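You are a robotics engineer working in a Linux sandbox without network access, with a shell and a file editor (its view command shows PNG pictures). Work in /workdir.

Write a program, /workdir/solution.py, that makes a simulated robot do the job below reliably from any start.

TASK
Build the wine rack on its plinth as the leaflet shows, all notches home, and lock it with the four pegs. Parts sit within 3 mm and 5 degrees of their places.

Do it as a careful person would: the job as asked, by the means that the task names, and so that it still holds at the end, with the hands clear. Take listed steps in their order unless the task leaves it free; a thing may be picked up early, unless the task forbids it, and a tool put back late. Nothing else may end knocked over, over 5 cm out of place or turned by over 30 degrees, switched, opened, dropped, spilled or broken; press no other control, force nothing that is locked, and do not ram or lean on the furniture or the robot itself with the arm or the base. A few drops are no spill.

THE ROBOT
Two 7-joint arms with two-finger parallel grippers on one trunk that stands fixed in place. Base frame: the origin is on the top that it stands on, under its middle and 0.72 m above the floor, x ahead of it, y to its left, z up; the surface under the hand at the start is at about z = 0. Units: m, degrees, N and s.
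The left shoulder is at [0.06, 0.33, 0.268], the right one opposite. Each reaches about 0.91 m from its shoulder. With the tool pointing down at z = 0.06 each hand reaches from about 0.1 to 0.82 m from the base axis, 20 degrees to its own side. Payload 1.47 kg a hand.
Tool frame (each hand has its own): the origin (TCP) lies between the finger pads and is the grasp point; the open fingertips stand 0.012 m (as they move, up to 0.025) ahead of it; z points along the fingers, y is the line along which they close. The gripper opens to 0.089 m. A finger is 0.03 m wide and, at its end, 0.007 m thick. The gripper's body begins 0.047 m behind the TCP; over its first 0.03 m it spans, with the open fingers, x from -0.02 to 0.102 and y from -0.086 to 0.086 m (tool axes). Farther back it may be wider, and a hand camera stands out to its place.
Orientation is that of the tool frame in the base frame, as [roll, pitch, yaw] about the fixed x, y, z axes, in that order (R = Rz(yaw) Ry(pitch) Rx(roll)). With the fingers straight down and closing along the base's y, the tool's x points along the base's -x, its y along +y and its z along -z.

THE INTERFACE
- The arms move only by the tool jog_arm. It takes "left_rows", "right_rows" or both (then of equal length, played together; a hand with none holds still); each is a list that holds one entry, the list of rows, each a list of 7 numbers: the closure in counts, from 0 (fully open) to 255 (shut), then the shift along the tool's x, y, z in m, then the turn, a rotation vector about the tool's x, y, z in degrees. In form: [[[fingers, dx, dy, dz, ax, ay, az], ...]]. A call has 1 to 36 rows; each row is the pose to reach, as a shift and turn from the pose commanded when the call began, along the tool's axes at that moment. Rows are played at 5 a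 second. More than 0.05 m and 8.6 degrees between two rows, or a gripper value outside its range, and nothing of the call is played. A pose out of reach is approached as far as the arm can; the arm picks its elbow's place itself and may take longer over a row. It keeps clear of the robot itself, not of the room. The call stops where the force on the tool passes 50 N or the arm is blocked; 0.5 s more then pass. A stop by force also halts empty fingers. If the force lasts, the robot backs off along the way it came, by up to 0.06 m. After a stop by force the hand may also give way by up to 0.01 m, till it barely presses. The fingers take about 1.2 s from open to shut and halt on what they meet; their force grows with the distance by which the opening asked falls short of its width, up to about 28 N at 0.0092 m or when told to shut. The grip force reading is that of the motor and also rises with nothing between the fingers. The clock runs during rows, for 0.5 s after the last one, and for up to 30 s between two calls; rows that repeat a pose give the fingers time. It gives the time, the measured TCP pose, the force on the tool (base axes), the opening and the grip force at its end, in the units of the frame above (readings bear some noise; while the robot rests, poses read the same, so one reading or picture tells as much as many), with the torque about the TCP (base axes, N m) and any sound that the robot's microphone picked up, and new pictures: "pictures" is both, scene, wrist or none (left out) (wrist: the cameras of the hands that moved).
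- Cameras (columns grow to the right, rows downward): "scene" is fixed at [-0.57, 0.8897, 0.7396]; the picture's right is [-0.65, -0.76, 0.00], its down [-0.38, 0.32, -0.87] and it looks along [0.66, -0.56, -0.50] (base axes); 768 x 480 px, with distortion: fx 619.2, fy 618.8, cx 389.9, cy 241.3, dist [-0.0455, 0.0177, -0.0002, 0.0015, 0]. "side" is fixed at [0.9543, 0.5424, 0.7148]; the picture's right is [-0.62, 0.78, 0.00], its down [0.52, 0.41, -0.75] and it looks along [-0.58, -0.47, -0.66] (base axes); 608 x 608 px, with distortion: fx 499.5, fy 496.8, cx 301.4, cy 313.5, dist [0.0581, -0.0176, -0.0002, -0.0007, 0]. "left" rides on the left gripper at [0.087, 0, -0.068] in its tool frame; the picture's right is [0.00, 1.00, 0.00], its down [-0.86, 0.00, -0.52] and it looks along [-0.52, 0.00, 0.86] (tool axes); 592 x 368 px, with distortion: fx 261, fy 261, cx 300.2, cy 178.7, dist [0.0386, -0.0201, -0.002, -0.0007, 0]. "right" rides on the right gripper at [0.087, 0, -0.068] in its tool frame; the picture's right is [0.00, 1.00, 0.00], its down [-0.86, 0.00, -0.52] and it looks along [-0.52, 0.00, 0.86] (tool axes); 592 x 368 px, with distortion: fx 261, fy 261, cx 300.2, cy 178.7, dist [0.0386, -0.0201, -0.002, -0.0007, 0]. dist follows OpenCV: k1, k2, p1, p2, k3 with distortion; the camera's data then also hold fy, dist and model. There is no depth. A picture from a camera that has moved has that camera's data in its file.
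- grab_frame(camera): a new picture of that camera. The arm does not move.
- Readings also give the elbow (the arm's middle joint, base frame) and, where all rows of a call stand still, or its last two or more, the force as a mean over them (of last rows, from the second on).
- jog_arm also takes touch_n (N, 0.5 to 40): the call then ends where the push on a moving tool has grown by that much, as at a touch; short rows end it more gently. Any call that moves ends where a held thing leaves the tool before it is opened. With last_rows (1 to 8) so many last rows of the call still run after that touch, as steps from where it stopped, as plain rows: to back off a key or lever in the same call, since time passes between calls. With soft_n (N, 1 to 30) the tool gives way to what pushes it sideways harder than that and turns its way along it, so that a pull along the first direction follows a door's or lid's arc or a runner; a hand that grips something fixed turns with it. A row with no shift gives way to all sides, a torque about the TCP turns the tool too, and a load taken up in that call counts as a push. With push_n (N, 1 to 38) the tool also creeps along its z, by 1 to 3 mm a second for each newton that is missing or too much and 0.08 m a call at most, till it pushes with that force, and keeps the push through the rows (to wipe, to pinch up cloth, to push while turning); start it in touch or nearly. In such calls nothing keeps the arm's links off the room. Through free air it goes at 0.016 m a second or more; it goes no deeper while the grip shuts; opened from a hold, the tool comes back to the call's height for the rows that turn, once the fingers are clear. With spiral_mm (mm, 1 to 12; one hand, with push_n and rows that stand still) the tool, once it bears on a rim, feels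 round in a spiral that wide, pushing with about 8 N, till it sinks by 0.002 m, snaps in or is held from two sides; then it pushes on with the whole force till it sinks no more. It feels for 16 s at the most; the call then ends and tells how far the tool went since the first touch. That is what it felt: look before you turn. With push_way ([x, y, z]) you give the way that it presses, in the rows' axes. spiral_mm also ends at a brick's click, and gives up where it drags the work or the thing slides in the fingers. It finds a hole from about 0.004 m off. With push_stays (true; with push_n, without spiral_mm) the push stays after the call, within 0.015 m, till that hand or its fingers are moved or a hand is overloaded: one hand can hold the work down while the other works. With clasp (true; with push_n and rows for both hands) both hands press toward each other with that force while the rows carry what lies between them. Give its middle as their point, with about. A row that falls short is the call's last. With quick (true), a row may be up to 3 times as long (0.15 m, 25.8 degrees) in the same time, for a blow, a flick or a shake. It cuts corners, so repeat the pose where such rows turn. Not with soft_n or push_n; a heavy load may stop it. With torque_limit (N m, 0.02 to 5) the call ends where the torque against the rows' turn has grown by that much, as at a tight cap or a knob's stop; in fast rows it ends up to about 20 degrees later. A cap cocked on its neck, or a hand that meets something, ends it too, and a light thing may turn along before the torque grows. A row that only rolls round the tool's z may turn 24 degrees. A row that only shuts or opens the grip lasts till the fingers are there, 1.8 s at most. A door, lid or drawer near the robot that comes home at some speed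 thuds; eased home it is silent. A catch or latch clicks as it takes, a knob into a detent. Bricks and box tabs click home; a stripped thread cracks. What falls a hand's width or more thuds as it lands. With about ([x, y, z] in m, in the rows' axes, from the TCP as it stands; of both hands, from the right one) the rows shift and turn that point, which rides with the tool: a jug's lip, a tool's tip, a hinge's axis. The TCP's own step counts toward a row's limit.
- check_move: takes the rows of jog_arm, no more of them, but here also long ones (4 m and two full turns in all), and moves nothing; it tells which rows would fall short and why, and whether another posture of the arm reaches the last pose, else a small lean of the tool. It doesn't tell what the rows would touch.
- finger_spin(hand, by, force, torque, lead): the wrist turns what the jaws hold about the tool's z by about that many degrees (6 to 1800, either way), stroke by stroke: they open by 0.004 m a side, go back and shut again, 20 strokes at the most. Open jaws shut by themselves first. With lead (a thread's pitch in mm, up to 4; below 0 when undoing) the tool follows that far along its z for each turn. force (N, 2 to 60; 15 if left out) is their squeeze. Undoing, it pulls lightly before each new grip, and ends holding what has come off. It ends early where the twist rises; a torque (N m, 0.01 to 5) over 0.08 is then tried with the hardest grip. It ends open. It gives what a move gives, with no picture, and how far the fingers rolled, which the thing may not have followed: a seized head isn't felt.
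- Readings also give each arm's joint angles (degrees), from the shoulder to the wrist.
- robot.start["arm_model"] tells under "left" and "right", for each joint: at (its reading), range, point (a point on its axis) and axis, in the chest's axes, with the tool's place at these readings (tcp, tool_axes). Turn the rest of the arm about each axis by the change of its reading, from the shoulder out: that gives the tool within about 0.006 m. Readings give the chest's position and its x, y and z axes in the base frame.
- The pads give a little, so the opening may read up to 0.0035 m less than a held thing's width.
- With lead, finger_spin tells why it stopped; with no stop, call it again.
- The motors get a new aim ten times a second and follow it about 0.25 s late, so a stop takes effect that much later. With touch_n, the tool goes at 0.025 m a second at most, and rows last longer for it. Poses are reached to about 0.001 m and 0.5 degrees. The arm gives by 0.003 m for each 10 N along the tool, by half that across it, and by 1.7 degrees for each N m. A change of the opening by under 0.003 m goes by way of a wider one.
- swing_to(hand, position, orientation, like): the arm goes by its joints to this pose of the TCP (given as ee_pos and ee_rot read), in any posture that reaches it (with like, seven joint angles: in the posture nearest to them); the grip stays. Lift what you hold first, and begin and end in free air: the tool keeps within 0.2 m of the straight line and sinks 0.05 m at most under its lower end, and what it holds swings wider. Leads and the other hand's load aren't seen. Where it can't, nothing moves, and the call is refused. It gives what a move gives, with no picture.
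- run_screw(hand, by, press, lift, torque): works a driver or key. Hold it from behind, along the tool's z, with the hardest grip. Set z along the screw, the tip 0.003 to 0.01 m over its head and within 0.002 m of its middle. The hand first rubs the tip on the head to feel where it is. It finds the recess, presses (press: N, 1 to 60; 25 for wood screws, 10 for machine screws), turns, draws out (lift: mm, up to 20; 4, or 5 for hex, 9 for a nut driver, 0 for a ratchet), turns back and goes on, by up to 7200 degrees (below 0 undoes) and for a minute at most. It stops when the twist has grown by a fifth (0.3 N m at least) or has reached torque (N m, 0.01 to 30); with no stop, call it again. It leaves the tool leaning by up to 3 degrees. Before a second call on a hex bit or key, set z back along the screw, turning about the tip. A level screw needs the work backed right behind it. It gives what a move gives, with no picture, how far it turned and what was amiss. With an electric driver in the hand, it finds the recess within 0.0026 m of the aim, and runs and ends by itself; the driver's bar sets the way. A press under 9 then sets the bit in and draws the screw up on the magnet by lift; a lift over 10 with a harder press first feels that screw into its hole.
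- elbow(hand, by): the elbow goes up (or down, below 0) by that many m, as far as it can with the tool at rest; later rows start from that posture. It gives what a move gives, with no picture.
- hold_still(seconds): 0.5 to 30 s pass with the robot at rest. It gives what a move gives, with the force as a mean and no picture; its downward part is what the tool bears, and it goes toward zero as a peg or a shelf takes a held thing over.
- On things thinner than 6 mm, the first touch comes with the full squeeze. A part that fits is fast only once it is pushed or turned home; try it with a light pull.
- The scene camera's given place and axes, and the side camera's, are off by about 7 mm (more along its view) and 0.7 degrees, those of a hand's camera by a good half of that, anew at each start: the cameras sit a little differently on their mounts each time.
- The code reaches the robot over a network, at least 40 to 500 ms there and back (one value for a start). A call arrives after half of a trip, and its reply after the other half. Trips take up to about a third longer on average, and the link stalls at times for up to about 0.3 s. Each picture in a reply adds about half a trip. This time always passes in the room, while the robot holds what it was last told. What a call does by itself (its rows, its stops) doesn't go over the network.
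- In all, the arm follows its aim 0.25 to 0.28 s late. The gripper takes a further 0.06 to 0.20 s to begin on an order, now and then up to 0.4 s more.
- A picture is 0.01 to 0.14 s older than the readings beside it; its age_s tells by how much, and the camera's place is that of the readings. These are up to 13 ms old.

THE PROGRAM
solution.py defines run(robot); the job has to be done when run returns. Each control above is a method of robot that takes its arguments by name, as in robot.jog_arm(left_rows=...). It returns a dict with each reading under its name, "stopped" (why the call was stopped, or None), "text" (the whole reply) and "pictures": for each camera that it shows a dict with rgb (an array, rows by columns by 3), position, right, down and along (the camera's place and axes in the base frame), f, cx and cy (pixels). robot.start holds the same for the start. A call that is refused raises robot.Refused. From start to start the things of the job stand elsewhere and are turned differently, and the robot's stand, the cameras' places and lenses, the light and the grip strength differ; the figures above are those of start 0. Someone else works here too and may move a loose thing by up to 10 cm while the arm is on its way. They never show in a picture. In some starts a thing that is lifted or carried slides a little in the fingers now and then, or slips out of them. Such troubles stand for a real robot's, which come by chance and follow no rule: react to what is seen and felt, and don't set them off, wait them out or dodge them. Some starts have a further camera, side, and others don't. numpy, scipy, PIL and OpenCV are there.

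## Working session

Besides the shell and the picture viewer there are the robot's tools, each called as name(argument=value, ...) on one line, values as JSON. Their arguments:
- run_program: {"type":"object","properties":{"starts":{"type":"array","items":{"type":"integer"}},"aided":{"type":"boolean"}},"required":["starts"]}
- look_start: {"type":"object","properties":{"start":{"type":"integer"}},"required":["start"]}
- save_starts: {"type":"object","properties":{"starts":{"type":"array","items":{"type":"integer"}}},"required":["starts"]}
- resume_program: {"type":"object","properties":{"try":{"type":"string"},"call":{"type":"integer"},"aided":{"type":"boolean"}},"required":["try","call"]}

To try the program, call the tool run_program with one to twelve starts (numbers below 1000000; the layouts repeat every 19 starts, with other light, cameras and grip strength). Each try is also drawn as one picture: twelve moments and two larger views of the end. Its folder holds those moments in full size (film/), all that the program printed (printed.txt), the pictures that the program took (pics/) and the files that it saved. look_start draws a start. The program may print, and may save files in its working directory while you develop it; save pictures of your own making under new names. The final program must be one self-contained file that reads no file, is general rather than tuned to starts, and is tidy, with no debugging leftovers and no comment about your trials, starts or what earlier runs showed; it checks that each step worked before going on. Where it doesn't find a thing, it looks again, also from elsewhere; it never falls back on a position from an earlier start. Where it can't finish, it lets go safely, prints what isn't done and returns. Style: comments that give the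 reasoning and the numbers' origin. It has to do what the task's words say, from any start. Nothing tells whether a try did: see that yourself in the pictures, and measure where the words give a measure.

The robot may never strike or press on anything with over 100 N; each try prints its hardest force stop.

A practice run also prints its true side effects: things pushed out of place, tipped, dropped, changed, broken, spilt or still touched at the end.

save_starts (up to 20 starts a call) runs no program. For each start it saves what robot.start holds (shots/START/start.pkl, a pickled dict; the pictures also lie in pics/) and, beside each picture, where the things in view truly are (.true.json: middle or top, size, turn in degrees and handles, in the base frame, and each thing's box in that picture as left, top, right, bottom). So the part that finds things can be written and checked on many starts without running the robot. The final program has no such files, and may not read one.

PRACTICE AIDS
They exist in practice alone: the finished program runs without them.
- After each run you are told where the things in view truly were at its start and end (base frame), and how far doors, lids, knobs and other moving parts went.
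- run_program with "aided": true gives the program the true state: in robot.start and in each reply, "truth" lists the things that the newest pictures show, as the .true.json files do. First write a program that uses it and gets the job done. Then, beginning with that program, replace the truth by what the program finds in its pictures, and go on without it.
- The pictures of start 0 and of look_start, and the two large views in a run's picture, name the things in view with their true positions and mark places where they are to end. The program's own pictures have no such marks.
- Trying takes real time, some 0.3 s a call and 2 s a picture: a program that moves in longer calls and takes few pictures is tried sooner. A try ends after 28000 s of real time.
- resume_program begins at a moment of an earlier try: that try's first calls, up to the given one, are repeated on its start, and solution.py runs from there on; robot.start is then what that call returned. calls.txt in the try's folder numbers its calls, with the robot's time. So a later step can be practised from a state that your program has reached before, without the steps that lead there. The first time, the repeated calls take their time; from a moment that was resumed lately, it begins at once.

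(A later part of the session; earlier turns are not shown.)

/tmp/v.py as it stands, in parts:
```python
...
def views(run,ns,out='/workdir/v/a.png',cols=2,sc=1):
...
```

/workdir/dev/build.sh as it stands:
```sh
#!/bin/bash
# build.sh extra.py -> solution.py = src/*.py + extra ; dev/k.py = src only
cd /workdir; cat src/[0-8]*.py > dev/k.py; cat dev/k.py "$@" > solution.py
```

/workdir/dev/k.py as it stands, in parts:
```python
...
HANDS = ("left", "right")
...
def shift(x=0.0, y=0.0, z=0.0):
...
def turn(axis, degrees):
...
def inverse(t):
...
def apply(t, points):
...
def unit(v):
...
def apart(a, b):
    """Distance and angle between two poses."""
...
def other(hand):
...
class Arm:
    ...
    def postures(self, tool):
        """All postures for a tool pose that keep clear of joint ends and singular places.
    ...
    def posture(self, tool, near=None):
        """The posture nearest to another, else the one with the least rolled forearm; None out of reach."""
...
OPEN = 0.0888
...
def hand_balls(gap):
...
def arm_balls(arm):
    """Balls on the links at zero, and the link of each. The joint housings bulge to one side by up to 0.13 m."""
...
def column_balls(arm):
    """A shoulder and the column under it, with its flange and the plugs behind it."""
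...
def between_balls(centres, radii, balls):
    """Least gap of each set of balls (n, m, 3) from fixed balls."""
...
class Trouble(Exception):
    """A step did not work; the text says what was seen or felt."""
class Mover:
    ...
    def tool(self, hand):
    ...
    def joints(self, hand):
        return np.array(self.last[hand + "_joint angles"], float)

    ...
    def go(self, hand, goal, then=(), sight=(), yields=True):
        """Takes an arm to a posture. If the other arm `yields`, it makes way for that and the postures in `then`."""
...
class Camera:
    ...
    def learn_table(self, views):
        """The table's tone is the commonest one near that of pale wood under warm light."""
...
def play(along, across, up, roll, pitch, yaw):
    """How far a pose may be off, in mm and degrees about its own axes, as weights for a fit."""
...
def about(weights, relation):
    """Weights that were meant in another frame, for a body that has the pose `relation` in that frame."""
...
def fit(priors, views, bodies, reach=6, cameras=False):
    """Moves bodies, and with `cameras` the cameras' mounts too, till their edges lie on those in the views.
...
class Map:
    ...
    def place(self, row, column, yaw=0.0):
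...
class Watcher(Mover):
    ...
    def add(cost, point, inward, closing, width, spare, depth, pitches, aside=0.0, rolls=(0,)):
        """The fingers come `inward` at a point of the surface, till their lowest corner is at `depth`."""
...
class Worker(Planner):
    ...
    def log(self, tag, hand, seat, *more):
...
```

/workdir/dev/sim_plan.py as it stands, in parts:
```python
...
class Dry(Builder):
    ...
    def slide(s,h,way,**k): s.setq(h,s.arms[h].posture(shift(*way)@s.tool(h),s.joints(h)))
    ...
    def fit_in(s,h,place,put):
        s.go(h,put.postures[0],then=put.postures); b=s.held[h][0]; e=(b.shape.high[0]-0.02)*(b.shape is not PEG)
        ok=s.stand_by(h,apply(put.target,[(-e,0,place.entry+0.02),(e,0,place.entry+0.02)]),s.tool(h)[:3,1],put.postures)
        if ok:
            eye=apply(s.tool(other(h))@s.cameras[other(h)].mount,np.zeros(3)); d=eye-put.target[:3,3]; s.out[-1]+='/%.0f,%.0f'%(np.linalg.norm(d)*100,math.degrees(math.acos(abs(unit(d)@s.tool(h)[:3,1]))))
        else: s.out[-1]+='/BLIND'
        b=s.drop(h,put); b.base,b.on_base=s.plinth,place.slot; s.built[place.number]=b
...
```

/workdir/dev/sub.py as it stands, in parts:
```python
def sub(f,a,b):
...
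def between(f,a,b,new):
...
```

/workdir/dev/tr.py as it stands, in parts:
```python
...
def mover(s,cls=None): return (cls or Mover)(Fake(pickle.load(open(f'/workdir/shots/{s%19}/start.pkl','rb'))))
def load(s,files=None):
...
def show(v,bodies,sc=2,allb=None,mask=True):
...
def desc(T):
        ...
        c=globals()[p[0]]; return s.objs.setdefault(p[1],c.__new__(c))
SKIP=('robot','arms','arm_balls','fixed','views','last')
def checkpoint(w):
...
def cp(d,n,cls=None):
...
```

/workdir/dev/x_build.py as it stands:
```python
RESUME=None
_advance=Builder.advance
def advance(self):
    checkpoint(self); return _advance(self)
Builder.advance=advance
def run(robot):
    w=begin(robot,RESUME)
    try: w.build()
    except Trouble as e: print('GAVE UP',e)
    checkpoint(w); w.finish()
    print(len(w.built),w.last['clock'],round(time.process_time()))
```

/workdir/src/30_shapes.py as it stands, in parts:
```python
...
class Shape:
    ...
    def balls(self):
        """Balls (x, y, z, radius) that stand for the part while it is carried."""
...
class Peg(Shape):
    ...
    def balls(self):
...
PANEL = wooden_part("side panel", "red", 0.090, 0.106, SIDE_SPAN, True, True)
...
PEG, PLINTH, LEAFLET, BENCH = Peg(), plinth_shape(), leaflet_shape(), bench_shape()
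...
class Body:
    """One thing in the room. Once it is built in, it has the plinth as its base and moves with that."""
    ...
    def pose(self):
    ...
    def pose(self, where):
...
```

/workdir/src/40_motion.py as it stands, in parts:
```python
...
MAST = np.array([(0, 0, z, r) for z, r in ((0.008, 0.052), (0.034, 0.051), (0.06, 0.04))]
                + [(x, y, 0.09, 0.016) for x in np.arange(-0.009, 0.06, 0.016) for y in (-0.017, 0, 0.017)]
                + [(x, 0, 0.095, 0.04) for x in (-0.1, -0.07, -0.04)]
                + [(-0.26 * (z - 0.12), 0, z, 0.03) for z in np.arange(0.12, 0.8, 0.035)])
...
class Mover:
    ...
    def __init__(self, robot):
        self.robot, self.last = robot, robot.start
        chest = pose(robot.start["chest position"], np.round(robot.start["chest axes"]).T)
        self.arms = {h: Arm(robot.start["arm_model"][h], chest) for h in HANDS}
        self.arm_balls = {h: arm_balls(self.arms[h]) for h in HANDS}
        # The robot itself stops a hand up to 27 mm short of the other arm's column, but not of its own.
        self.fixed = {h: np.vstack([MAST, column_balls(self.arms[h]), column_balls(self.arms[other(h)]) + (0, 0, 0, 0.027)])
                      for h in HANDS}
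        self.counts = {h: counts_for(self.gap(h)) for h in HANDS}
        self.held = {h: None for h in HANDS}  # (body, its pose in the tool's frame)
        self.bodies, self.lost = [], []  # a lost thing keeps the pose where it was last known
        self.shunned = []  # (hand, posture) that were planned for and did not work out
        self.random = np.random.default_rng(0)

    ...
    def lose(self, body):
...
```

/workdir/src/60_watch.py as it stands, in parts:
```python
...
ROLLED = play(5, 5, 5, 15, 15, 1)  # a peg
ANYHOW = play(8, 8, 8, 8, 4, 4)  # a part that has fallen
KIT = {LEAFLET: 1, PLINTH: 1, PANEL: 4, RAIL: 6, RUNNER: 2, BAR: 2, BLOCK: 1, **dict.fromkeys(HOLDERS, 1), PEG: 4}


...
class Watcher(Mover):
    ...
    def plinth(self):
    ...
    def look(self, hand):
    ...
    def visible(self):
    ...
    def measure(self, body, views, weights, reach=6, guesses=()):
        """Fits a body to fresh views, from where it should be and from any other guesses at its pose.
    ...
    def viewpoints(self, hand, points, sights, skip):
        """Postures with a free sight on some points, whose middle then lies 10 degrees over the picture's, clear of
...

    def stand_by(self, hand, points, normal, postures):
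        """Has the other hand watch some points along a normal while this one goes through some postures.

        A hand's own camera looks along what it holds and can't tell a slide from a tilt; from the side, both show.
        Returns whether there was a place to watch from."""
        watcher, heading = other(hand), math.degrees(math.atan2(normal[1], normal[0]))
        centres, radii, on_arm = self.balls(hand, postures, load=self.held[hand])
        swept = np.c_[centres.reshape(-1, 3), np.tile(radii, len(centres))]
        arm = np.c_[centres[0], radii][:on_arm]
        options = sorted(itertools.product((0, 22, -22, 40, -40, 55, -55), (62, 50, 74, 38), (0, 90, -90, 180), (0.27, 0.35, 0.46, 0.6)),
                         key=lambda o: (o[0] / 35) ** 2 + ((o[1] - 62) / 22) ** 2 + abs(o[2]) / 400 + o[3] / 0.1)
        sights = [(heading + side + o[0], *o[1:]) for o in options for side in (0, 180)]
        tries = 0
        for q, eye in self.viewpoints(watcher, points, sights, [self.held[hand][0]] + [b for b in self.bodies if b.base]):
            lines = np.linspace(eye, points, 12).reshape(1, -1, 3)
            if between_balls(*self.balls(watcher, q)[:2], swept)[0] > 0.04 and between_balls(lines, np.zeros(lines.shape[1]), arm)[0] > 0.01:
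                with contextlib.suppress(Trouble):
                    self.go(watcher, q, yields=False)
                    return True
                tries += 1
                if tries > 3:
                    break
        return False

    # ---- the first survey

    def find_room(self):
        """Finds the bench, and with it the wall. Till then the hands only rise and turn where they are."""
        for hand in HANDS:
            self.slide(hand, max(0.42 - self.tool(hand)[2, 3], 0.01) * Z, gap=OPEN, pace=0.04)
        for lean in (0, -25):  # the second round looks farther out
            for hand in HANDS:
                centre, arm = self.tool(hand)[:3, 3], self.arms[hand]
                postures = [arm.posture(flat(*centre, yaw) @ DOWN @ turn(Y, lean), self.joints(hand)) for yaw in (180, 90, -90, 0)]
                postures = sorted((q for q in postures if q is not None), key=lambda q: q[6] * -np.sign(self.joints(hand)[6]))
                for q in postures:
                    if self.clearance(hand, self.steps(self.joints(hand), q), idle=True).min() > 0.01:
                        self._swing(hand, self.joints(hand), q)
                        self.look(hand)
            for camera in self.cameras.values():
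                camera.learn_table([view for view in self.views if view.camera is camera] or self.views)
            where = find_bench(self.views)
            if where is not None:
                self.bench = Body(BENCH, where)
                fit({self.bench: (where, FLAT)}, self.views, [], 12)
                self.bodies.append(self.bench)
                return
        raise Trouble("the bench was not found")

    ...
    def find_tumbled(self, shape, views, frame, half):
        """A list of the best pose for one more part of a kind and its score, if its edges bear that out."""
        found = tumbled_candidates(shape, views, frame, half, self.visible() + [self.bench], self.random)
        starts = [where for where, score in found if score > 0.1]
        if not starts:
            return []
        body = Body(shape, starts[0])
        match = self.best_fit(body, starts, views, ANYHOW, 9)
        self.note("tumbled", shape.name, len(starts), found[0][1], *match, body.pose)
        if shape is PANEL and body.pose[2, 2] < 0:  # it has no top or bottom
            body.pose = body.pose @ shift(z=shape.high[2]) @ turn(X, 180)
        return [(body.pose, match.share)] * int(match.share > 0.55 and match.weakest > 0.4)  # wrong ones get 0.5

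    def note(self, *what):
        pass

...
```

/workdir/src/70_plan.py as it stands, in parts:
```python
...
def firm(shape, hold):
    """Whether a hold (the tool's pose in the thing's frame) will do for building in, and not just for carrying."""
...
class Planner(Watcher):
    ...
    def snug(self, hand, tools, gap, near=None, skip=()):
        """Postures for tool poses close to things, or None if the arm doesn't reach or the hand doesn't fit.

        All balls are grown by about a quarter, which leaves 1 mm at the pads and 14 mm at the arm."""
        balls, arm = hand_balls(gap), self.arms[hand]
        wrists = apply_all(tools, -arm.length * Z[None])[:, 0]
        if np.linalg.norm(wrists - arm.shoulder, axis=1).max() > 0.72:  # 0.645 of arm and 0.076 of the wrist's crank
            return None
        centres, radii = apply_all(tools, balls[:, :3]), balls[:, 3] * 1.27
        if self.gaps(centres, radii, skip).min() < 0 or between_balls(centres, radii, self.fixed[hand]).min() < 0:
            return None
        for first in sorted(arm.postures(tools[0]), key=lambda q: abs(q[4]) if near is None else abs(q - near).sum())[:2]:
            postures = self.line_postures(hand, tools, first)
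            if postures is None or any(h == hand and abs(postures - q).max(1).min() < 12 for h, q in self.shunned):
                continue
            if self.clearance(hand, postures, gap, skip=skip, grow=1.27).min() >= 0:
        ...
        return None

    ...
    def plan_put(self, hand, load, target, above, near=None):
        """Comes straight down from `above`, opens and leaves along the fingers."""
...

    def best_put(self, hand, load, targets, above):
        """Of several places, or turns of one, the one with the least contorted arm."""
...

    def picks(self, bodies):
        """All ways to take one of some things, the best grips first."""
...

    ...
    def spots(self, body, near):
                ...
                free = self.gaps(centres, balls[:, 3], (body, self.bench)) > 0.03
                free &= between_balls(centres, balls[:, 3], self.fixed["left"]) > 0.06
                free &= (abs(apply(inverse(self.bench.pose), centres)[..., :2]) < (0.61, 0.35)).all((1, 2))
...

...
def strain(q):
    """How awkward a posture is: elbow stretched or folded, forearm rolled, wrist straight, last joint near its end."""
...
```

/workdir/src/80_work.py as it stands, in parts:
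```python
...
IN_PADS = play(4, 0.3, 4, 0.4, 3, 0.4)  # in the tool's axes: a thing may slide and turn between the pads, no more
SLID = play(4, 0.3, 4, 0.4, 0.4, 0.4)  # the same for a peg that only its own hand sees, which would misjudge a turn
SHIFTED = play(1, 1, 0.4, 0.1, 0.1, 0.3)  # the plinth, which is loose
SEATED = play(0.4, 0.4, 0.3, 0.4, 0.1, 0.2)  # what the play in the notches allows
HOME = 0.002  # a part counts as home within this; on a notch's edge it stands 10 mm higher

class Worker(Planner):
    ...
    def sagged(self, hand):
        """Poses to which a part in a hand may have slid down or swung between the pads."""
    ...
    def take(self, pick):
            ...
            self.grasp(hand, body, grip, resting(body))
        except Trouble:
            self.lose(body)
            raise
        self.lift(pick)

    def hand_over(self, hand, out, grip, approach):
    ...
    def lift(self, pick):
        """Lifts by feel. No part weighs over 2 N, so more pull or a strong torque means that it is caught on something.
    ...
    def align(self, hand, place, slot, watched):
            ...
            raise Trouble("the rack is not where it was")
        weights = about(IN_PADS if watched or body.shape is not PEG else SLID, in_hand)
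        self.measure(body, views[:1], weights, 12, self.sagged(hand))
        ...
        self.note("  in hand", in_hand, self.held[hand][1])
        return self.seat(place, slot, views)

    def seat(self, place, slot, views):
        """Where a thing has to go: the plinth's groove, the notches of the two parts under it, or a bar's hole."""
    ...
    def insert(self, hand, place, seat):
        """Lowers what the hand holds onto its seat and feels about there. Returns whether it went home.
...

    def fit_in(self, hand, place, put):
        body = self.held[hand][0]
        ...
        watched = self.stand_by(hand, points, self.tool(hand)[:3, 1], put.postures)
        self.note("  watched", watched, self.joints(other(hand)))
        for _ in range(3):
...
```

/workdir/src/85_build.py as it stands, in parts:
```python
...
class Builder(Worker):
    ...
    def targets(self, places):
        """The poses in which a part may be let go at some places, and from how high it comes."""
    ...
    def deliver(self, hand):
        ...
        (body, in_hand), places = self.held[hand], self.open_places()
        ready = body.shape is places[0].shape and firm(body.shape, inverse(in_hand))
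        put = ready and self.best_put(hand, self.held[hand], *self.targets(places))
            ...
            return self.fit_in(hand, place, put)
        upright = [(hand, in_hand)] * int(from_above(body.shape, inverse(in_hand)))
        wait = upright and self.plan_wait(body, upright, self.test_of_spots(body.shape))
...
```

```bash
cd /workdir && python3 - <<'EOF'
import sys; sys.path.insert(0,'dev')
from sub import *
between('60_watch.py','''        if shape is PANEL and body.pose[2, 2] < 0:''','''    def note(''','''        if match.share < 0.55 or match.weakest < 0.4 or match.count < 80:  # wrong ones get a share of 0.5
            return []
        poses = body.pose, body.pose @ shift(z=shape.high[2]) @ turn(X, 180)
        if shape is PANEL:  # it has no top or bottom
            return [(max(poses, key=lambda where: where[2, 2]), match.share)]
        # Most edges fit either way up. Of the telling ones, 0.65 find an edge the right way up and 0.3 the wrong.
        probes = [Body(shape.telling, where) for where in poses]
        shares = [fit({probe: (probe.pose, SEATED)}, views, self.visible(), 3)[probe].share for probe in probes]
        self.note("  way up", shares)
        return [(poses[np.argmax(shares)], match.share)] * int(max(shares) > 0.5)

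''')
sub('80_work.py','''SEATED = play(0.4, 0.4, 0.3, 0.4, 0.1, 0.2)  # what the play in the notches allows
''','')
sub('60_watch.py','''ANYHOW = play(8, 8, 8, 8, 4, 4)  # a part that has fallen
''','''ANYHOW = play(8, 8, 8, 8, 4, 4)  # a part that has fallen
SEATED = play(0.4, 0.4, 0.3, 0.4, 0.1, 0.2)  # a part in the rack, as far as the play in the notches allows
''')
between('60_watch.py','''        """Finds the bench, and with it the wall.''','''        for lean in (0, -25):''','''        """Finds the bench, and with it the wall. Till then the hands only rise, draw in and turn where they are."""
        for hand in HANDS:
            self.slide(hand, max(0.32 - self.tool(hand)[2, 3], 0.005) * Z, gap=OPEN, pace=0.04)  # the leaflet is 0.265 m tall
            out = (self.tool(hand)[:3, 3] - self.arms[hand].shoulder) * (1, 1, 0)
            inward = -unit(out) * max(np.linalg.norm(out) - 0.48, 0)  # farther out, not every turn can be reached
            self.slide(hand, inward + (0.42 - self.tool(hand)[2, 3]) * Z, pace=0.04)
            self.look(hand)
''')
sub('60_watch.py','''camera.learn_table([view for view in self.views if view.camera is camera] or self.views)''','''camera.learn_table([view for view in self.views if view.camera is camera])''')
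between('60_watch.py','''    def stand_by(self''','''    # ---- the first survey''','''    def lookouts(self, hand, points, normal, postures):
        """Postures from which the other hand can watch some points along a normal while this one goes through some
        postures. A hand's own camera looks along what it holds and can't tell a slide from a tilt; from the side,
        both show."""
        watcher, heading = other(hand), math.degrees(math.atan2(normal[1], normal[0]))
        centres, radii, on_arm = self.balls(hand, postures, load=self.held[hand])
        swept = np.c_[centres.reshape(-1, 3), np.tile(radii, len(centres))]
        arm = np.c_[centres[0], radii][:on_arm]
        options = itertools.product((0, 22, -22, 40, -40, 55, -55), (62, 50, 74, 38), (0, 90, -90, 180), (0.27, 0.35, 0.46, 0.6))
        options = sorted(options, key=lambda o: (o[0] / 35) ** 2 + ((o[1] - 62) / 22) ** 2 + abs(o[2]) / 400 + o[3] / 0.1)
        sights = [(heading + side + o[0], *o[1:]) for o in options for side in (0, 180)]
        for q, eye in self.viewpoints(watcher, points, sights, [self.held[hand][0]] + [b for b in self.bodies if b.base]):
            lines = np.linspace(eye, points, 12).reshape(1, -1, 3)
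            if between_balls(*self.balls(watcher, q)[:2], swept)[0] > 0.04:
                if between_balls(lines, np.zeros(lines.shape[1]), arm)[0] > 0.01:
                    yield q

''')
between('70_plan.py','''    def best_put(self''','''    def picks(self''','''    def puts(self, hand, load, targets, above):
        """The puts at several places, or turns of one, those with the least contorted arm first."""
        options = [(self.arms[hand].posture(shift(z=above) @ target @ inverse(load[1])), target) for target in targets]
        options = sorted((option for option in options if option[0] is not None), key=lambda option: strain(option[0]))
        return filter(None, (self.plan_put(hand, load, target, above) for _, target in options))

    def best_put(self, hand, load, targets, above):
        return next(self.puts(hand, load, targets, above), None)

''')
sub('80_work.py','''SLID = play(4, 0.3, 4, 0.4, 0.4, 0.4)  # the same for a peg that only its own hand sees, which would misjudge a turn
''','')
between('80_work.py','''        weights = about(IN_PADS if watched''','''        return self.seat(place''','''        if watched or body.shape is not PEG:  # a peg's own hand sees too little of it
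            weights = about(IN_PADS, in_hand)
            self.measure(body, views[:1], weights, 12, self.sagged(hand))
            if not self.measure(body, views, weights, 5) and body.shape is not PEG:  # the fingers may hide most of a peg
                raise Trouble("the %s is not seen in the hand" % body.shape.name)
            self.held[hand] = body, inverse(views[-1].tool) @ body.pose
            self.note("  in hand", in_hand, self.held[hand][1])
''')
between('80_work.py','''    def fit_in(self''','''        self.note("  watched"''','''    def watching(self, hand, place, put):
        """Up to four postures from which the other hand can watch a put: a part's two ends, or a peg's shaft."""
        body, in_hand = self.held[hand]
        end = 0 if body.shape is PEG else body.shape.high[0] - 0.02
        points = apply(put.target, [(x, 0, place.entry + 0.02 if end else -0.01) for x in (-end, end)])
        return itertools.islice(self.lookouts(hand, points, (put.target @ inverse(in_hand))[:3, 1], put.postures), 4)

    def stand_by(self, hand, place, put):
        """Takes the other hand to where it watches a put. Returns whether it got there."""
        for q in self.watching(hand, place, put):
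            with contextlib.suppress(Trouble):
                self.go(other(hand), q, yields=False)
                return True
        return False

    def fit_in(self, hand, place, put):
        body = self.held[hand][0]
        slot = inverse(self.plinth.pose) @ put.target
        self.note("fit", hand, place.shape.name, slot, put.postures[0])
        self.go(hand, put.postures[0], then=put.postures)
        watched = self.stand_by(hand, place, put)
''')
between('85_build.py','''        ready = body.shape is places[0].shape''','''        upright = [(hand, in_hand)] * int(''','''        if body.shape is places[0].shape and firm(body.shape, inverse(in_hand)):
            puts = itertools.islice(self.puts(hand, self.held[hand], *self.targets(places)), 10)
            options = [(min(places, key=lambda p: apart(self.plinth.pose @ p.slot, put.target)[0]), put) for put in puts]
            watched = (option for option in options if any(True for _ in self.watching(hand, *option)))
            if options:
                return self.fit_in(hand, *next(watched, options[0]))
''')
sub('dev/sim_plan.py','''ok=s.stand_by(h,apply(put.target,[(-e,0,place.entry+0.02),(e,0,place.entry+0.02)]),s.tool(h)[:3,1],put.postures)''','ok=s.stand_by(h,place,put)')
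EOF
python3 - <<'EOF'
import sys; sys.path.insert(0,'/workdir/dev')
from tr import *
m=mover(0); print(m.arms['right'].limits)
EOF
grep -n "out of reach" runs/0[12]*/log.txt | cut -c1-150 | head -20; grep -n "meet the robot" runs/021_start23/calls.txt | cut -c1-400 | head
```

```text
[[-175.  175.]
 [-116.  118.]
 [-175.  175.]
 [  -3.  181.]
 [-175.  175.]
 [ -95.  178.]
 [-175.  175.]]
runs/015_start2/log.txt:58: 200.7 #90   down out of reach (-2.4 1.7 -22.4 | -0.21 0.23 -0.06) [-0.3 -0.4  0.1]
runs/015_start2/log.txt:59:       TROUBLE the fingers did not get to the runner at (0.152, -0.330, 0.014): out of reach
runs/018_start15/log.txt:394: 965.1 #534   down out of reach (1.6 0.1 -16.7 | 0.00 0.23 0.28) [-0.2 -0.4 -0.5]
runs/018_start15/log.txt:395:       TROUBLE the fingers did not get to the peg at (0.192, -0.289, 0.006): out of reach
runs/018_start15/log.txt:426:1071.2 #586   down out of reach (-0.7 1.1 -14.9 | -0.10 0.06 0.18) [-0.2  0.4  0.1]
runs/018_start15/log.txt:427:       TROUBLE the fingers did not get to the peg at (0.193, -0.288, 0.005): out of reach
runs/018_start15/log.txt:436:1110.6 #604   down out of reach (-0.6 0.7 -9.6 | 0.07 -0.25 -0.08) [ 0.1  0.3 -0.6]
runs/018_start15/log.txt:437:       TROUBLE the fingers did not get to the peg at (0.193, -0.288, 0.006): out of reach
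runs/018_start15/log.txt:446:1154.5 #622   down out of reach (0.7 0.7 -17.9 | -0.20 -0.31 0.35) [-0.2 -0.6  0.5]
runs/018_start15/log.txt:447:       TROUBLE the fingers did not get to the peg at (0.193, -0.289, 0.006): out of reach
runs/018_start15/log.txt:456:1194.8 #640   down out of reach (0.1 -0.1 -14.8 | 0.34 -0.04 -0.08) [-0.3  0.4 -0.3]
runs/018_start15/log.txt:457:       TROUBLE the fingers did not get to the peg at (0.193, -0.288, 0.005): out of reach
runs/018_start15/log.txt:466:1234.0 #658   down out of reach (0.8 1.9 -13.0 | -0.15 -0.06 -0.11) [ 0.1 -0.2  0.4]
runs/018_start15/log.txt:467:       TROUBLE the fingers did not get to the peg at (0.193, -0.290, 0.006): out of reach
runs/018_start15/log.txt:476:1271.0 #676   down out of reach (0.4 0.8 -8.9 | 0.18 -0.04 0.18) [-0.1  0.6  0.5]
runs/018_start15/log.txt:477:       TROUBLE the fingers did not get to the peg at (0.193, -0.290, 0.006): out of reach
runs/021_start23/log.txt:48: 277.1 #138   down out of reach (-0.5 -0.3 -30.9 | 0.03 0.23 0.04) [-0.5 -0.4 -0.3]
runs/021_start23/log.txt:49:       TROUBLE the fingers did not get to the runner at (0.095, -0.243, 0.015): out of reach
runs/021_start23/log.txt:75: 361.7 #174   down out of reach (0.1 1.1 -18.4 | 0.01 -0.05 0.03) [-0.2  0.2  0.4]
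runs/021_start23/log.txt:76:       TROUBLE the fingers did not get to the runner at (0.091, -0.244, 0.015): out of reach
```

```bash
cd /workdir && dev/build.sh dev/x_common.py dev/x_build.py; python3 - <<'EOF'
import sys; sys.path.insert(0,'/workdir/dev')
from tr import *
np.set_printoptions(precision=1,suppress=True,linewidth=200)
for run,ns in (('015_start2',[90]),('018_start15',[534,586,604,622,640,658,676]),('021_start23',[138,174])):
    for n in ns:
        try:
            w=cp(run,n)
        except Exception as e: print(run,n,e); continue
        h='right'; q=w.joints(h); T=w.tool(h)
        c,r,on=w.balls(h,q); link=w.arm_balls[h][1]
        outer=np.r_[link>=2,np.ones(len(r)-on,bool)]
        col=column_balls(w.arms[h])
        d=np.linalg.norm(c[0][:,None]-col[:,:3],axis=-1)-r[:,None]-col[:,3]; d[~outer]=1
        i,j=np.unravel_index(d.argmin(),d.shape)
        print(run,n,q,desc(T),'col gap %.3f ball %d link %s colball %d'%(d.min(),i,link[i] if i<on else 'hand',j), w.last['text'][-200:].replace('\n',' | ') if 'reach' not in w.last['text'] else [l for l in w.last['text'].split('\n') if 'reach' in l])
# closest successful postures
import os
res=[]
for f in glob.glob('runs/021_start*/views/*.pkl')+glob.glob('runs/018_start*/views/*.pkl')+glob.glob('runs/020_start*/views/*.pkl'):
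    l=pickle.load(open(f,'rb'))['last']
    for h in HANDS: res.append((l[h+'_joint angles'][3],f,h,l[h+'_joint angles']))
res.sort(reverse=True)
seen=set()
for r in res:
    k_=(r[1].split('/')[1],r[2],round(r[0]))
    if k_ not in seen: seen.add(k_); print(r)
    if len(seen)>25: break
EOF
```

```text
015_start2 90 [-54.8 -22.1   0.1 172.2  15.1  64.3  14.9] (161.0 -387.0 57.7 | 178.40 35.90 -80.90) col gap 0.033 ball 62 link hand colball 1 ["right hand out of reach, approached as far as the arm can: row 7 (row 7: the arm would meet the robot's body; short by 0.005 m and 0.0 degrees)"]
018_start15 534 [-30.4 -30.    0.   44.8   0.1 130.   99.9] (160.3 -388.3 740.8 | -145.30 5.70 -128.30) col gap 0.120 ball 7 link 2 colball 8 ["left hand out of reach, approached as far as the arm can: row 1 (row 1: the arm would meet the robot's body; short by 0.003 m and 0.0 degrees)"]
018_start15 586 [ 10.2 -30.3   0.2  45.5  -0.3 129.6 -11.6] (174.8 -309.6 740.5 | 171.70 -34.40 24.30) col gap 0.120 ball 7 link 2 colball 8 ["left hand out of reach, approached as far as the arm can: row 2 (row 2: the arm would meet the robot's body; short by 0.007 m and 0.0 degrees)"]
018_start15 604 [ -10.9  -29.8   -0.3   44.6    0.9  130.2 -100.6] (174.7 -350.3 740.8 | 145.50 5.70 88.50) col gap 0.120 ball 7 link 2 colball 8 ["left hand out of reach, approached as far as the arm can: row 3 (row 3: the arm would meet the robot's body; short by 0.005 m and 0.0 degrees)"]
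018_start15 622 [ -30.8  -30.    -0.1   44.9    0.5  130.  -100.3] (161.0 -388.3 740.3 | 145.40 5.70 68.10) col gap 0.120 ball 7 link 2 colball 8 ['left hand out of reach, approached as far as the arm can: row 1 (row 1: the arm would meet the other arm; short by 0.004 m and 0.0 degrees)']
018_start15 640 [-29.  -19.9  -0.7 109.9  -0.4  90.1 -99.4] (378.8 -513.4 392.4 | 180.00 0.20 69.80) col gap 0.120 ball 7 link 2 colball 8 ["left hand out of reach, approached as far as the arm can: row 2 (row 2: the arm would meet the robot's body; short by 0.007 m and 0.0 degrees)"]
018_start15 658 [ -31.1  -40.2    0.7  125.1    0.4   95.  -100.5] (286.8 -460.6 386.5 | 179.90 0.00 70.00) col gap 0.120 ball 7 link 2 colball 8 ["left hand out of reach, approached as far as the arm can: row 3 (row 3: the arm would meet the robot's body; short by 0.008 m and 0.0 degrees)"]
018_start15 676 [-29.3 -19.8  -0.6 109.8  -0.2  90.2 -99.7] (378.6 -513.9 392.0 | -179.80 0.00 69.90) col gap 0.120 ball 7 link 2 colball 8 ["left hand out of reach, approached as far as the arm can: row 3 (row 3: the arm would meet the robot's body; short by 0.004 m and 0.0 degrees)"]
021_start23 138 [ 40.8 -21.6   1.9 170.7  11.8  67.3  25.1] (109.3 -233.0 63.5 | 168.00 35.40 5.30) col gap 0.023 ball 62 link hand colball 1 ["right hand out of reach, approached as far as the arm can: row 5 (row 5: the arm would meet the robot's body; short by 0.004 m and 0.0 degrees)"]
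021_start23 174 [ 30.4 -13.4   2.3 169.6  14.6  63.4   9.1] (119.2 -238.9 46.4 | 179.30 40.40 11.80) col gap 0.026 ball 62 link hand colball 1 ["right hand out of reach, approached as far as the arm can: row 2 (row 2: the arm would meet the robot's body; short by 0.007 m and 0.0 degrees)"]
(175.4, 'runs/021_start28/views/413.pkl', 'left', [133.3, -60.3, 4.6, 175.4, -60.1, 120.5, 124.7])
(173.4, 'runs/021_start24/views/099.pkl', 'right', [10.8, -35.6, 0.6, 173.4, 78.5, 48.0, 162.1])
(173.3, 'runs/018_start9/views/252.pkl', 'left', [97.9, -79.4, 1.1, 173.3, -51.6, 89.7, -85.4])
(173.1, 'runs/018_start5/views/079.pkl', 'right', [10.5, -35.5, 0.6, 173.1, 77.8, 48.4, 162.2])
(172.3, 'runs/021_start27/views/302.pkl', 'left', [76.0, -43.5, 2.9, 172.3, -79.1, 69.4, 125.5])
(172.1, 'runs/020_start0/views/122.pkl', 'right', [-8.4, -33.3, 0.2, 172.1, 0.1, 41.3, -98.4])
(170.7, 'runs/021_start27/views/415.pkl', 'left', [87.7, -47.3, 3.4, 170.7, -81.3, 86.5, 123.1])
(170.3, 'runs/018_start1/views/114.pkl', 'left', [34.8, -31.0, 0.1, 170.3, -15.5, 46.1, 121.7])
(170.2, 'runs/021_start26/views/392.pkl', 'left', [101.1, -47.5, 3.6, 170.2, -73.4, 97.8, 124.4])
(170.0, 'runs/018_start14/views/042.pkl', 'left', [62.4, -38.4, -1.3, 170.0, -29.3, 40.1, 78.1])
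(169.5, 'runs/020_start0/views/120.pkl', 'right', [-8.6, -37.3, 0.6, 169.5, 0.2, 48.5, -98.3])
(169.4, 'runs/018_start16/views/278.pkl', 'left', [59.2, -60.2, 0.6, 169.4, -57.0, 54.2, -92.0])
(169.3, 'runs/020_start0/views/141.pkl', 'right', [-85.6, -41.0, -3.5, 169.3, 60.2, 73.0, -135.4])
(169.2, 'runs/021_start31/views/252.pkl', 'left', [-81.9, -59.0, 0.3, 169.2, 45.4, 89.9, -168.9])
(169.0, 'runs/018_start4/views/225.pkl', 'right', [-37.9, -17.5, -3.5, 169.0, 74.4, 89.5, -152.1])
(168.9, 'runs/018_start14/views/289.pkl', 'right', [121.7, -28.3, 4.0, 168.9, 98.7, -60.4, -123.6])
(168.3, 'runs/021_start22/views/442.pkl', 'left', [-50.8, -26.6, -1.2, 168.3, -1.5, 37.9, 39.3])
(168.3, 'runs/018_start16/views/201.pkl', 'left', [-0.7, -6.9, 0.6, 168.3, -36.8, -37.2, -59.2])
(167.7, 'runs/021_start24/views/398.pkl', 'left', [-50.8, -25.8, -0.7, 167.7, -1.3, 38.6, 39.4])
(167.6, 'runs/020_start7/views/090.pkl', 'left', [132.4, -48.2, 4.4, 167.6, -43.9, 89.0, 91.0])
(167.6, 'runs/020_start10/views/167.pkl', 'left', [159.2, -48.4, 5.2, 167.6, -42.0, 90.8, 92.2])
(167.6, 'runs/018_start3/views/351.pkl', 'left', [-50.8, -25.7, -1.0, 167.6, -1.1, 38.6, 39.4])
(167.6, 'runs/018_start15/views/191.pkl', 'left', [4.6, -87.3, -0.1, 167.6, 0.1, 78.5, -0.2])
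(167.5, 'runs/021_start32/views/395.pkl', 'left', [-50.9, -26.1, -0.6, 167.5, -1.7, 39.2, 40.0])
(167.5, 'runs/021_start23/views/137.pkl', 'right', [40.3, -22.0, 1.4, 167.5, 10.6, 70.9, 25.4])
(167.5, 'runs/018_start1/views/122.pkl', 'left', [36.0, -33.5, 2.8, 167.5, -12.5, 51.4, 122.3])
```

```bash
cd /workdir && python3 - <<'EOF'
import sys; sys.path.insert(0,'/workdir/dev')
from tr import *
import re
np.set_printoptions(precision=1,suppress=True,linewidth=200)
def und(s):
    v=[float(x) for x in re.findall(r'-?\d+\.\d+',s)]; return pose(np.array(v[:3])/1000,Rotation.from_euler('xyz',v[3:],degrees=True).as_matrix())
m=mover(0); out=[]
for f in sorted(glob.glob('runs/01[5-9]*/log.txt')+glob.glob('runs/02*/log.txt')):
    L=open(f).read().split('\n')
    for i,l in enumerate(L):
        if ' take ' in l:
            ps=re.findall(r'\([^()]*\|[^()]*\)',l)
            if len(ps)<2: continue
            h=l.split()[3]; T=und(ps[1])@und(ps[0]); dn=[x for x in L[i+1:i+6] if ' down ' in x]
            if not dn: continue
            if 'out of reach' in dn[0]: T=T@und(re.findall(r'\([^()]*\|[^()]*\)',dn[0])[0])
            b=hand_balls(0.03); c=apply(T,b[:,:3])
            for side in HANDS:
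                sh=m.arms[side].shoulder; col=column_balls(m.arms[side])[:7]
                d=(np.linalg.norm(c[:,None]-col[:,:3],axis=-1)-b[:,3:]-col[:,3]).min(1)
                if d.min()<0.06: out.append((d.min(),f.split('/')[1],h,side,'FAIL' if 'out of reach' in dn[0] else 'ok',d.argmin(),(T[:3,3]-sh*(1,1,0))*1000,np.hypot(*(T[:3,3]-sh)[:2])*1000,T[:3,2]*100,d[b[:,3]<0.004].min()*1000))
for o in sorted(out,key=lambda o:o[0]): print('%.3f'%o[0],*o[1:7],'%.0f'%o[7],o[8],'tips %.0f'%o[9])
EOF
```

```text
0.023 021_start24 left left ok 0 [-30.6 104.3  32.6] 109 [ 37.7 -46.2 -80.3] tips 24
0.024 021_start23 right right FAIL 38 [48.7 96.8 63.8] 108 [-54.  -25.7 -80.2] tips 24
0.027 021_start23 right right FAIL 38 [61.8 91.5 47.1] 110 [-62.9 -14.5 -76.4] tips 27
0.029 021_start23 right right ok 38 [58.8 97.1 39.1] 114 [-33.3 -37.7 -86.4] tips 29
0.033 021_start32 right left ok 65 [  86.  -117.3   32.1] 145 [  6.7  23.  -97.1] tips 68
0.038 021_start24 left left ok 0 [ -17.3 -125.7   30.9] 127 [ 51.7  28.  -80.9] tips 44
0.054 021_start23 left right ok 65 [ 56.1 164.1  27.4] 173 [   0.   -0. -100.] tips 99
0.056 021_start23 right left ok 31 [142.7 -90.8  41.9] 169 [  -1.6    0.2 -100. ] tips 91
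```

```bash
cd /workdir && python3 - <<'EOF'
import sys; sys.path.insert(0,'dev')
from sub import *
between('40_motion.py','''        # The robot itself stops a hand up''','''        self.counts =''','''        # The robot itself stops a hand about 27 mm short of either column. Only an arm's own links may come nearer.
        columns = {h: column_balls(self.arms[h]) for h in HANDS}
        self.fixed = {h: np.vstack([MAST, columns[h], columns[other(h)] + (0, 0, 0, 0.027)]) for h in HANDS}
        self.barred = np.vstack(list(self.fixed.values()))
''')
sub('70_plan.py','between_balls(centres, radii, self.fixed[hand]).min() < 0:','between_balls(centres, radii, self.barred).min() < 0:')
sub('70_plan.py','''self.fixed["left"]) > 0.06''','''self.barred) > 0.05''')
sub('dev/x_common.py',"'fixed',","'fixed','barred',")
sub('dev/tr.py',"'fixed','views'","'fixed','barred','views'")
sub('80_work.py','''        except Trouble:
            self.lose(body)
            raise
        self.lift(pick)''','''        except Trouble:
            if "out of reach" not in self.last["text"]:  # else the hand has only stopped short
                self.lose(body)
            raise
        self.lift(pick)''')
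EOF
dev/build.sh dev/x_common.py dev/x_build.py; (timeout 570 python3 dev/sim_plan.py 4 5 10 2 13 15 0 1 3 > /tmp/d1.txt 2>&1 &  timeout 570 python3 dev/sim_plan.py 6 7 8 9 11 12 14 16 17 18 > /tmp/d2.txt 2>&1; wait); cat /tmp/d1.txt /tmp/d2.txt
```

```text
4 18 34s Ur2/28,39 Ur12 {10s}/28,39 Rl2/29,35 Rl2/29,35 Pr1/29,35 Pr1/30,50 Rl2/29,35 Rr2/29,35 Pr1/29,35 Pr1/29,35 Rr2/29,35 Rr2/29,35 Bl2/29,35 Br3/30,46 gl0/27,26 gl0/27,26 gr0/27,34 gr2/35,47
5 18 48s Ul2/37,55 Ur4/28,33 Rl2/30,46 Rl2/29,35 Pr1/29,35 Pl1/29,35 Rl2/29,35 Rl2/29,35 Pl1/29,35 Pl1/29,35 Rl2/30,46 Rl2/30,46 Bl1/29,35 Bl2/30,46 gl1/27,26 gr4/34,62 {13s} gl4/26,43 gl30>(0.10,0.07) gr3/34,60
10 18 62s Ur2/28,22 Ur33 {29s}/48,43 Rr2/30,58 Rr2/29,41 Pr1/29,41 Pr1/30,46 Rr2/30,50 Rr2/29,35 Pr1/30,46 Pr1/30,50 Rr2/29,35 Rr2/29,35 Br2/29,35 Br2/30,46 gl0/27,26 gl1/27,26 gr1/35,42 gl4/26,38
2 18 33s gl5>(0.26,-0.00) Ur2/28,33 Ur11/29,44 Rr2/29,41 Rr2/29,35 Pr1/29,35 Pr1/30,46 Rr2/29,35 Rr2/29,35 Pr1/29,35 Pr1/30,46 Rr2/30,46 Rr2/30,46 Br1/29,35 Br2/29,41 gr0/27,34 gr0/35,26 gr0/35,47 gr2/26,38
13 18 36s gl2>(0.12,0.07) Ul2/28,33 Ul8/37,55 Rl2/30,46 Rl2/30,46 Pr1/29,35 Pl1/29,35 Rl2/29,35 Rl2/30,46 Pl1/29,35 Pl4/29,35 Rl2/29,35 Rl2/29,41 Bl2/30,46 Bl2/29,35 gr0/34,44 gl0/27,27 gr1/60,34 gr4/27,27
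15 18 47s Ur2/36,38 Ur12 {14s}/29,44 Rr2/29,35 Rr2/29,35 Pr1/30,46 Pr1/30,46 Rr2/30,46 Rr2/30,46 Pr1/30,46 Pr1/30,46 Rr2/29,35 Rl3/29,35 Br2/29,41 Br3/29,35 gl0/27,26 gr4/27,25 gr7/27,33 gr7/27,27
0 18 28s Ur2/28,33 Ul6/29,44 Rl2/29,35 Rl2/29,35 Pr1/29,35 Pr1/29,35 Rl2/29,35 Rr2/29,35 Pr1/29,35 Pr1/29,35 Rr2/29,35 Rr5/29,35 Br1/30,46 Br1/29,35 gl0/27,26 gr0/27,26 gl0/27,26 gr1/27,26
1 18 36s gl2>(0.28,0.54) Ul2/28,30 Ul2/28,33 Rl2/29,35 Rr2/29,35 Pl1/29,35 Pl1/29,35 Rr2/29,35 Rr2/29,35 Pl1/29,35 Pl1/30,46 Rr2/29,35 Rr6/38,59 Bl4/29,35 Bl7/29,41 gl0/27,26 gr0/27,26 gr0/27,26 gl1/27,34
3 18 23s Ul2/28,33 Ur2/28,39 Rl2/29,35 Rl2/29,35 Pl1/29,35 Pr1/30,46 Rl2/29,35 Rl2/29,35 Pl1/29,41 Pl1/29,35 Rl2/29,35 Rl2/29,35 Bl1/30,46 Bl1/29,35 gr0/27,26 gl1/27,26 gr0/26,38 gl2/27,47
6 18 37s gl21>(0.38,0.38) gl17>(0.35,0.56) Ul2/28,22 Ul6/28,39 Rr2/29,35 Rr2/29,35 Pl1/29,41 Pl1/29,41 Rr2/29,35 Rr2/29,35 Pl1/29,35 Pl1/29,41 Rr2/29,35 Rr3/29,35 Bl1/29,35 Bl3/30,46 gl1/27,26 gl1/27,26 gl1/35,42 gl11>(0.38,0.38) gl1/27,26
7 18 21s gl11>(0.24,0.06) Ul2/29,44 Ul5/28,33 Rl2/29,41 Rr2/29,41 Pl1/29,35 Pl1/29,35 Rr2/29,35 Rr2/29,35 Pl1/29,35 Pl1/29,35 Rr2/29,35 Rr3/30,46 Bl1/29,35 Bl1/29,35 gl0/27,34 gr0/35,47 gr4/27,27 gl10/27,33
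8 18 36s gl4>(0.29,0.04) gl9>(0.24,0.06) Ul2/28,33 Ul8/29,44 Rl2/28,24 Rr2/29,41 Pl1/29,35 Pl1/29,35 Rr2/30,46 Rr2/29,35 Pl1/29,35 Pl1/29,35 Rr2/29,35 Rr4/30,46 Bl1/29,35 Bl1/29,35 gr0/27,26 gr1/27,26 gr1/27,26 gl1/26,38
9 18 49s Ul2/28,33 Ul6/37,64 Rl2/30,46 Rr2/29,35 Pl1/30,58 Pl1/29,35 Rr2/37,34 Rr2/28,24 Pl1/29,41 Pl1/29,35 Rr4/BLIND {10s} Rr8/29,41 Bl1/29,35 Bl5/29,35 gl0/27,26 gl0/27,26 gl1/27,26 gl11>(0.55,-0.01) gr0/27,26
11 18 27s gl11>(0.55,-0.01) gl23>(0.43,-0.01) Ul2/28,22 Ul2/29,44 Rl2/29,35 Rr2/29,35 Pl1/30,46 Pl1/30,46 Rr2/29,35 Rr2/29,35 Pl1/30,46 Pl1/30,46 Rr2/29,35 Rr15/29,35 Bl1/29,35 Bl5/29,41 gr0/27,26 gr0/27,26 gr0/26,38 gl4/27,46
12 18 31s gl0>(0.24,0.06) gl0>(0.27,0.02) Ul2/28,33 Ul2/28,33 Rl2/29,41 Rr2/30,50 Pl1/29,35 Pl1/29,35 Rr2/29,35 Rr2/29,35 Pl1/29,35 Pl1/29,35 Rr2/29,35 Rr10/30,46 Bl1/29,35 Bl4/30,46 gr0/27,26 gr1/27,26 gr1/27,26 gl2/26,43
14 18 24s Ul2/36,32 Ul2/28,39 Rl2/29,35 Rr2/29,35 Pl1/29,35 Pl1/29,41 Rr2/29,35 Rr2/29,35 Pl1/29,35 Pl1/29,35 Rr2/29,35 Rl2/29,35 Bl2/29,35 Bl9/30,46 gr0/27,26 gr0/27,26 gr7/27,25 gr1>(0.55,-0.08) gl0/27,34
16 18 33s gl2>(0.24,0.14) gl23>(0.29,0.18) gl7>(0.24,0.22) Ul2/29,44 Ul2/28,33 Rr2/30,50 Rr2/30,50 Pl1/29,35 Pl1/29,35 Rr2/28,24 Rr2/29,35 Pl1/29,35 Pl1/29,35 Rr2/29,35 Rr4/30,46 Bl1/29,35 Bl10/29,35 gr0/34,44 gr0/27,26 gr0/27,26 gr1/27,26
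17 18 39s gl19>(0.18,0.00) Ur2/29,48 Ur3/28,22 Rr2/29,51 Rr2/30,46 Pr1/28,24 Pr1/30,50 Rr2/30,46 Rr2/29,35 Pr1/29,41 Pr1/30,50 Rr2/29,35 Rr2/29,35 Br1/29,35 Br1/29,41 gr1/27,26 gr1/35,47 gr2/26,38 gl1>(0.15,-0.02) gr0/35,47
18 18 48s gr2>(0.34,0.11) gr11>(0.29,0.07) Ul2/29,48 Ul7/28,33 Rr2/29,35 Rr2/29,35 Pl1/29,41 Pr1/30,46 Rr2/29,35 Rr2/29,35 Pl1/30,46 Pr1/30,46 Rr2/30,46 Rr11/29,35 Bl1/30,46 {9s} Bl4/29,35 gr0/27,26 gr0/34,44 gl0/27,26 gl5>(0.36,0.11) gr0/27,26
```

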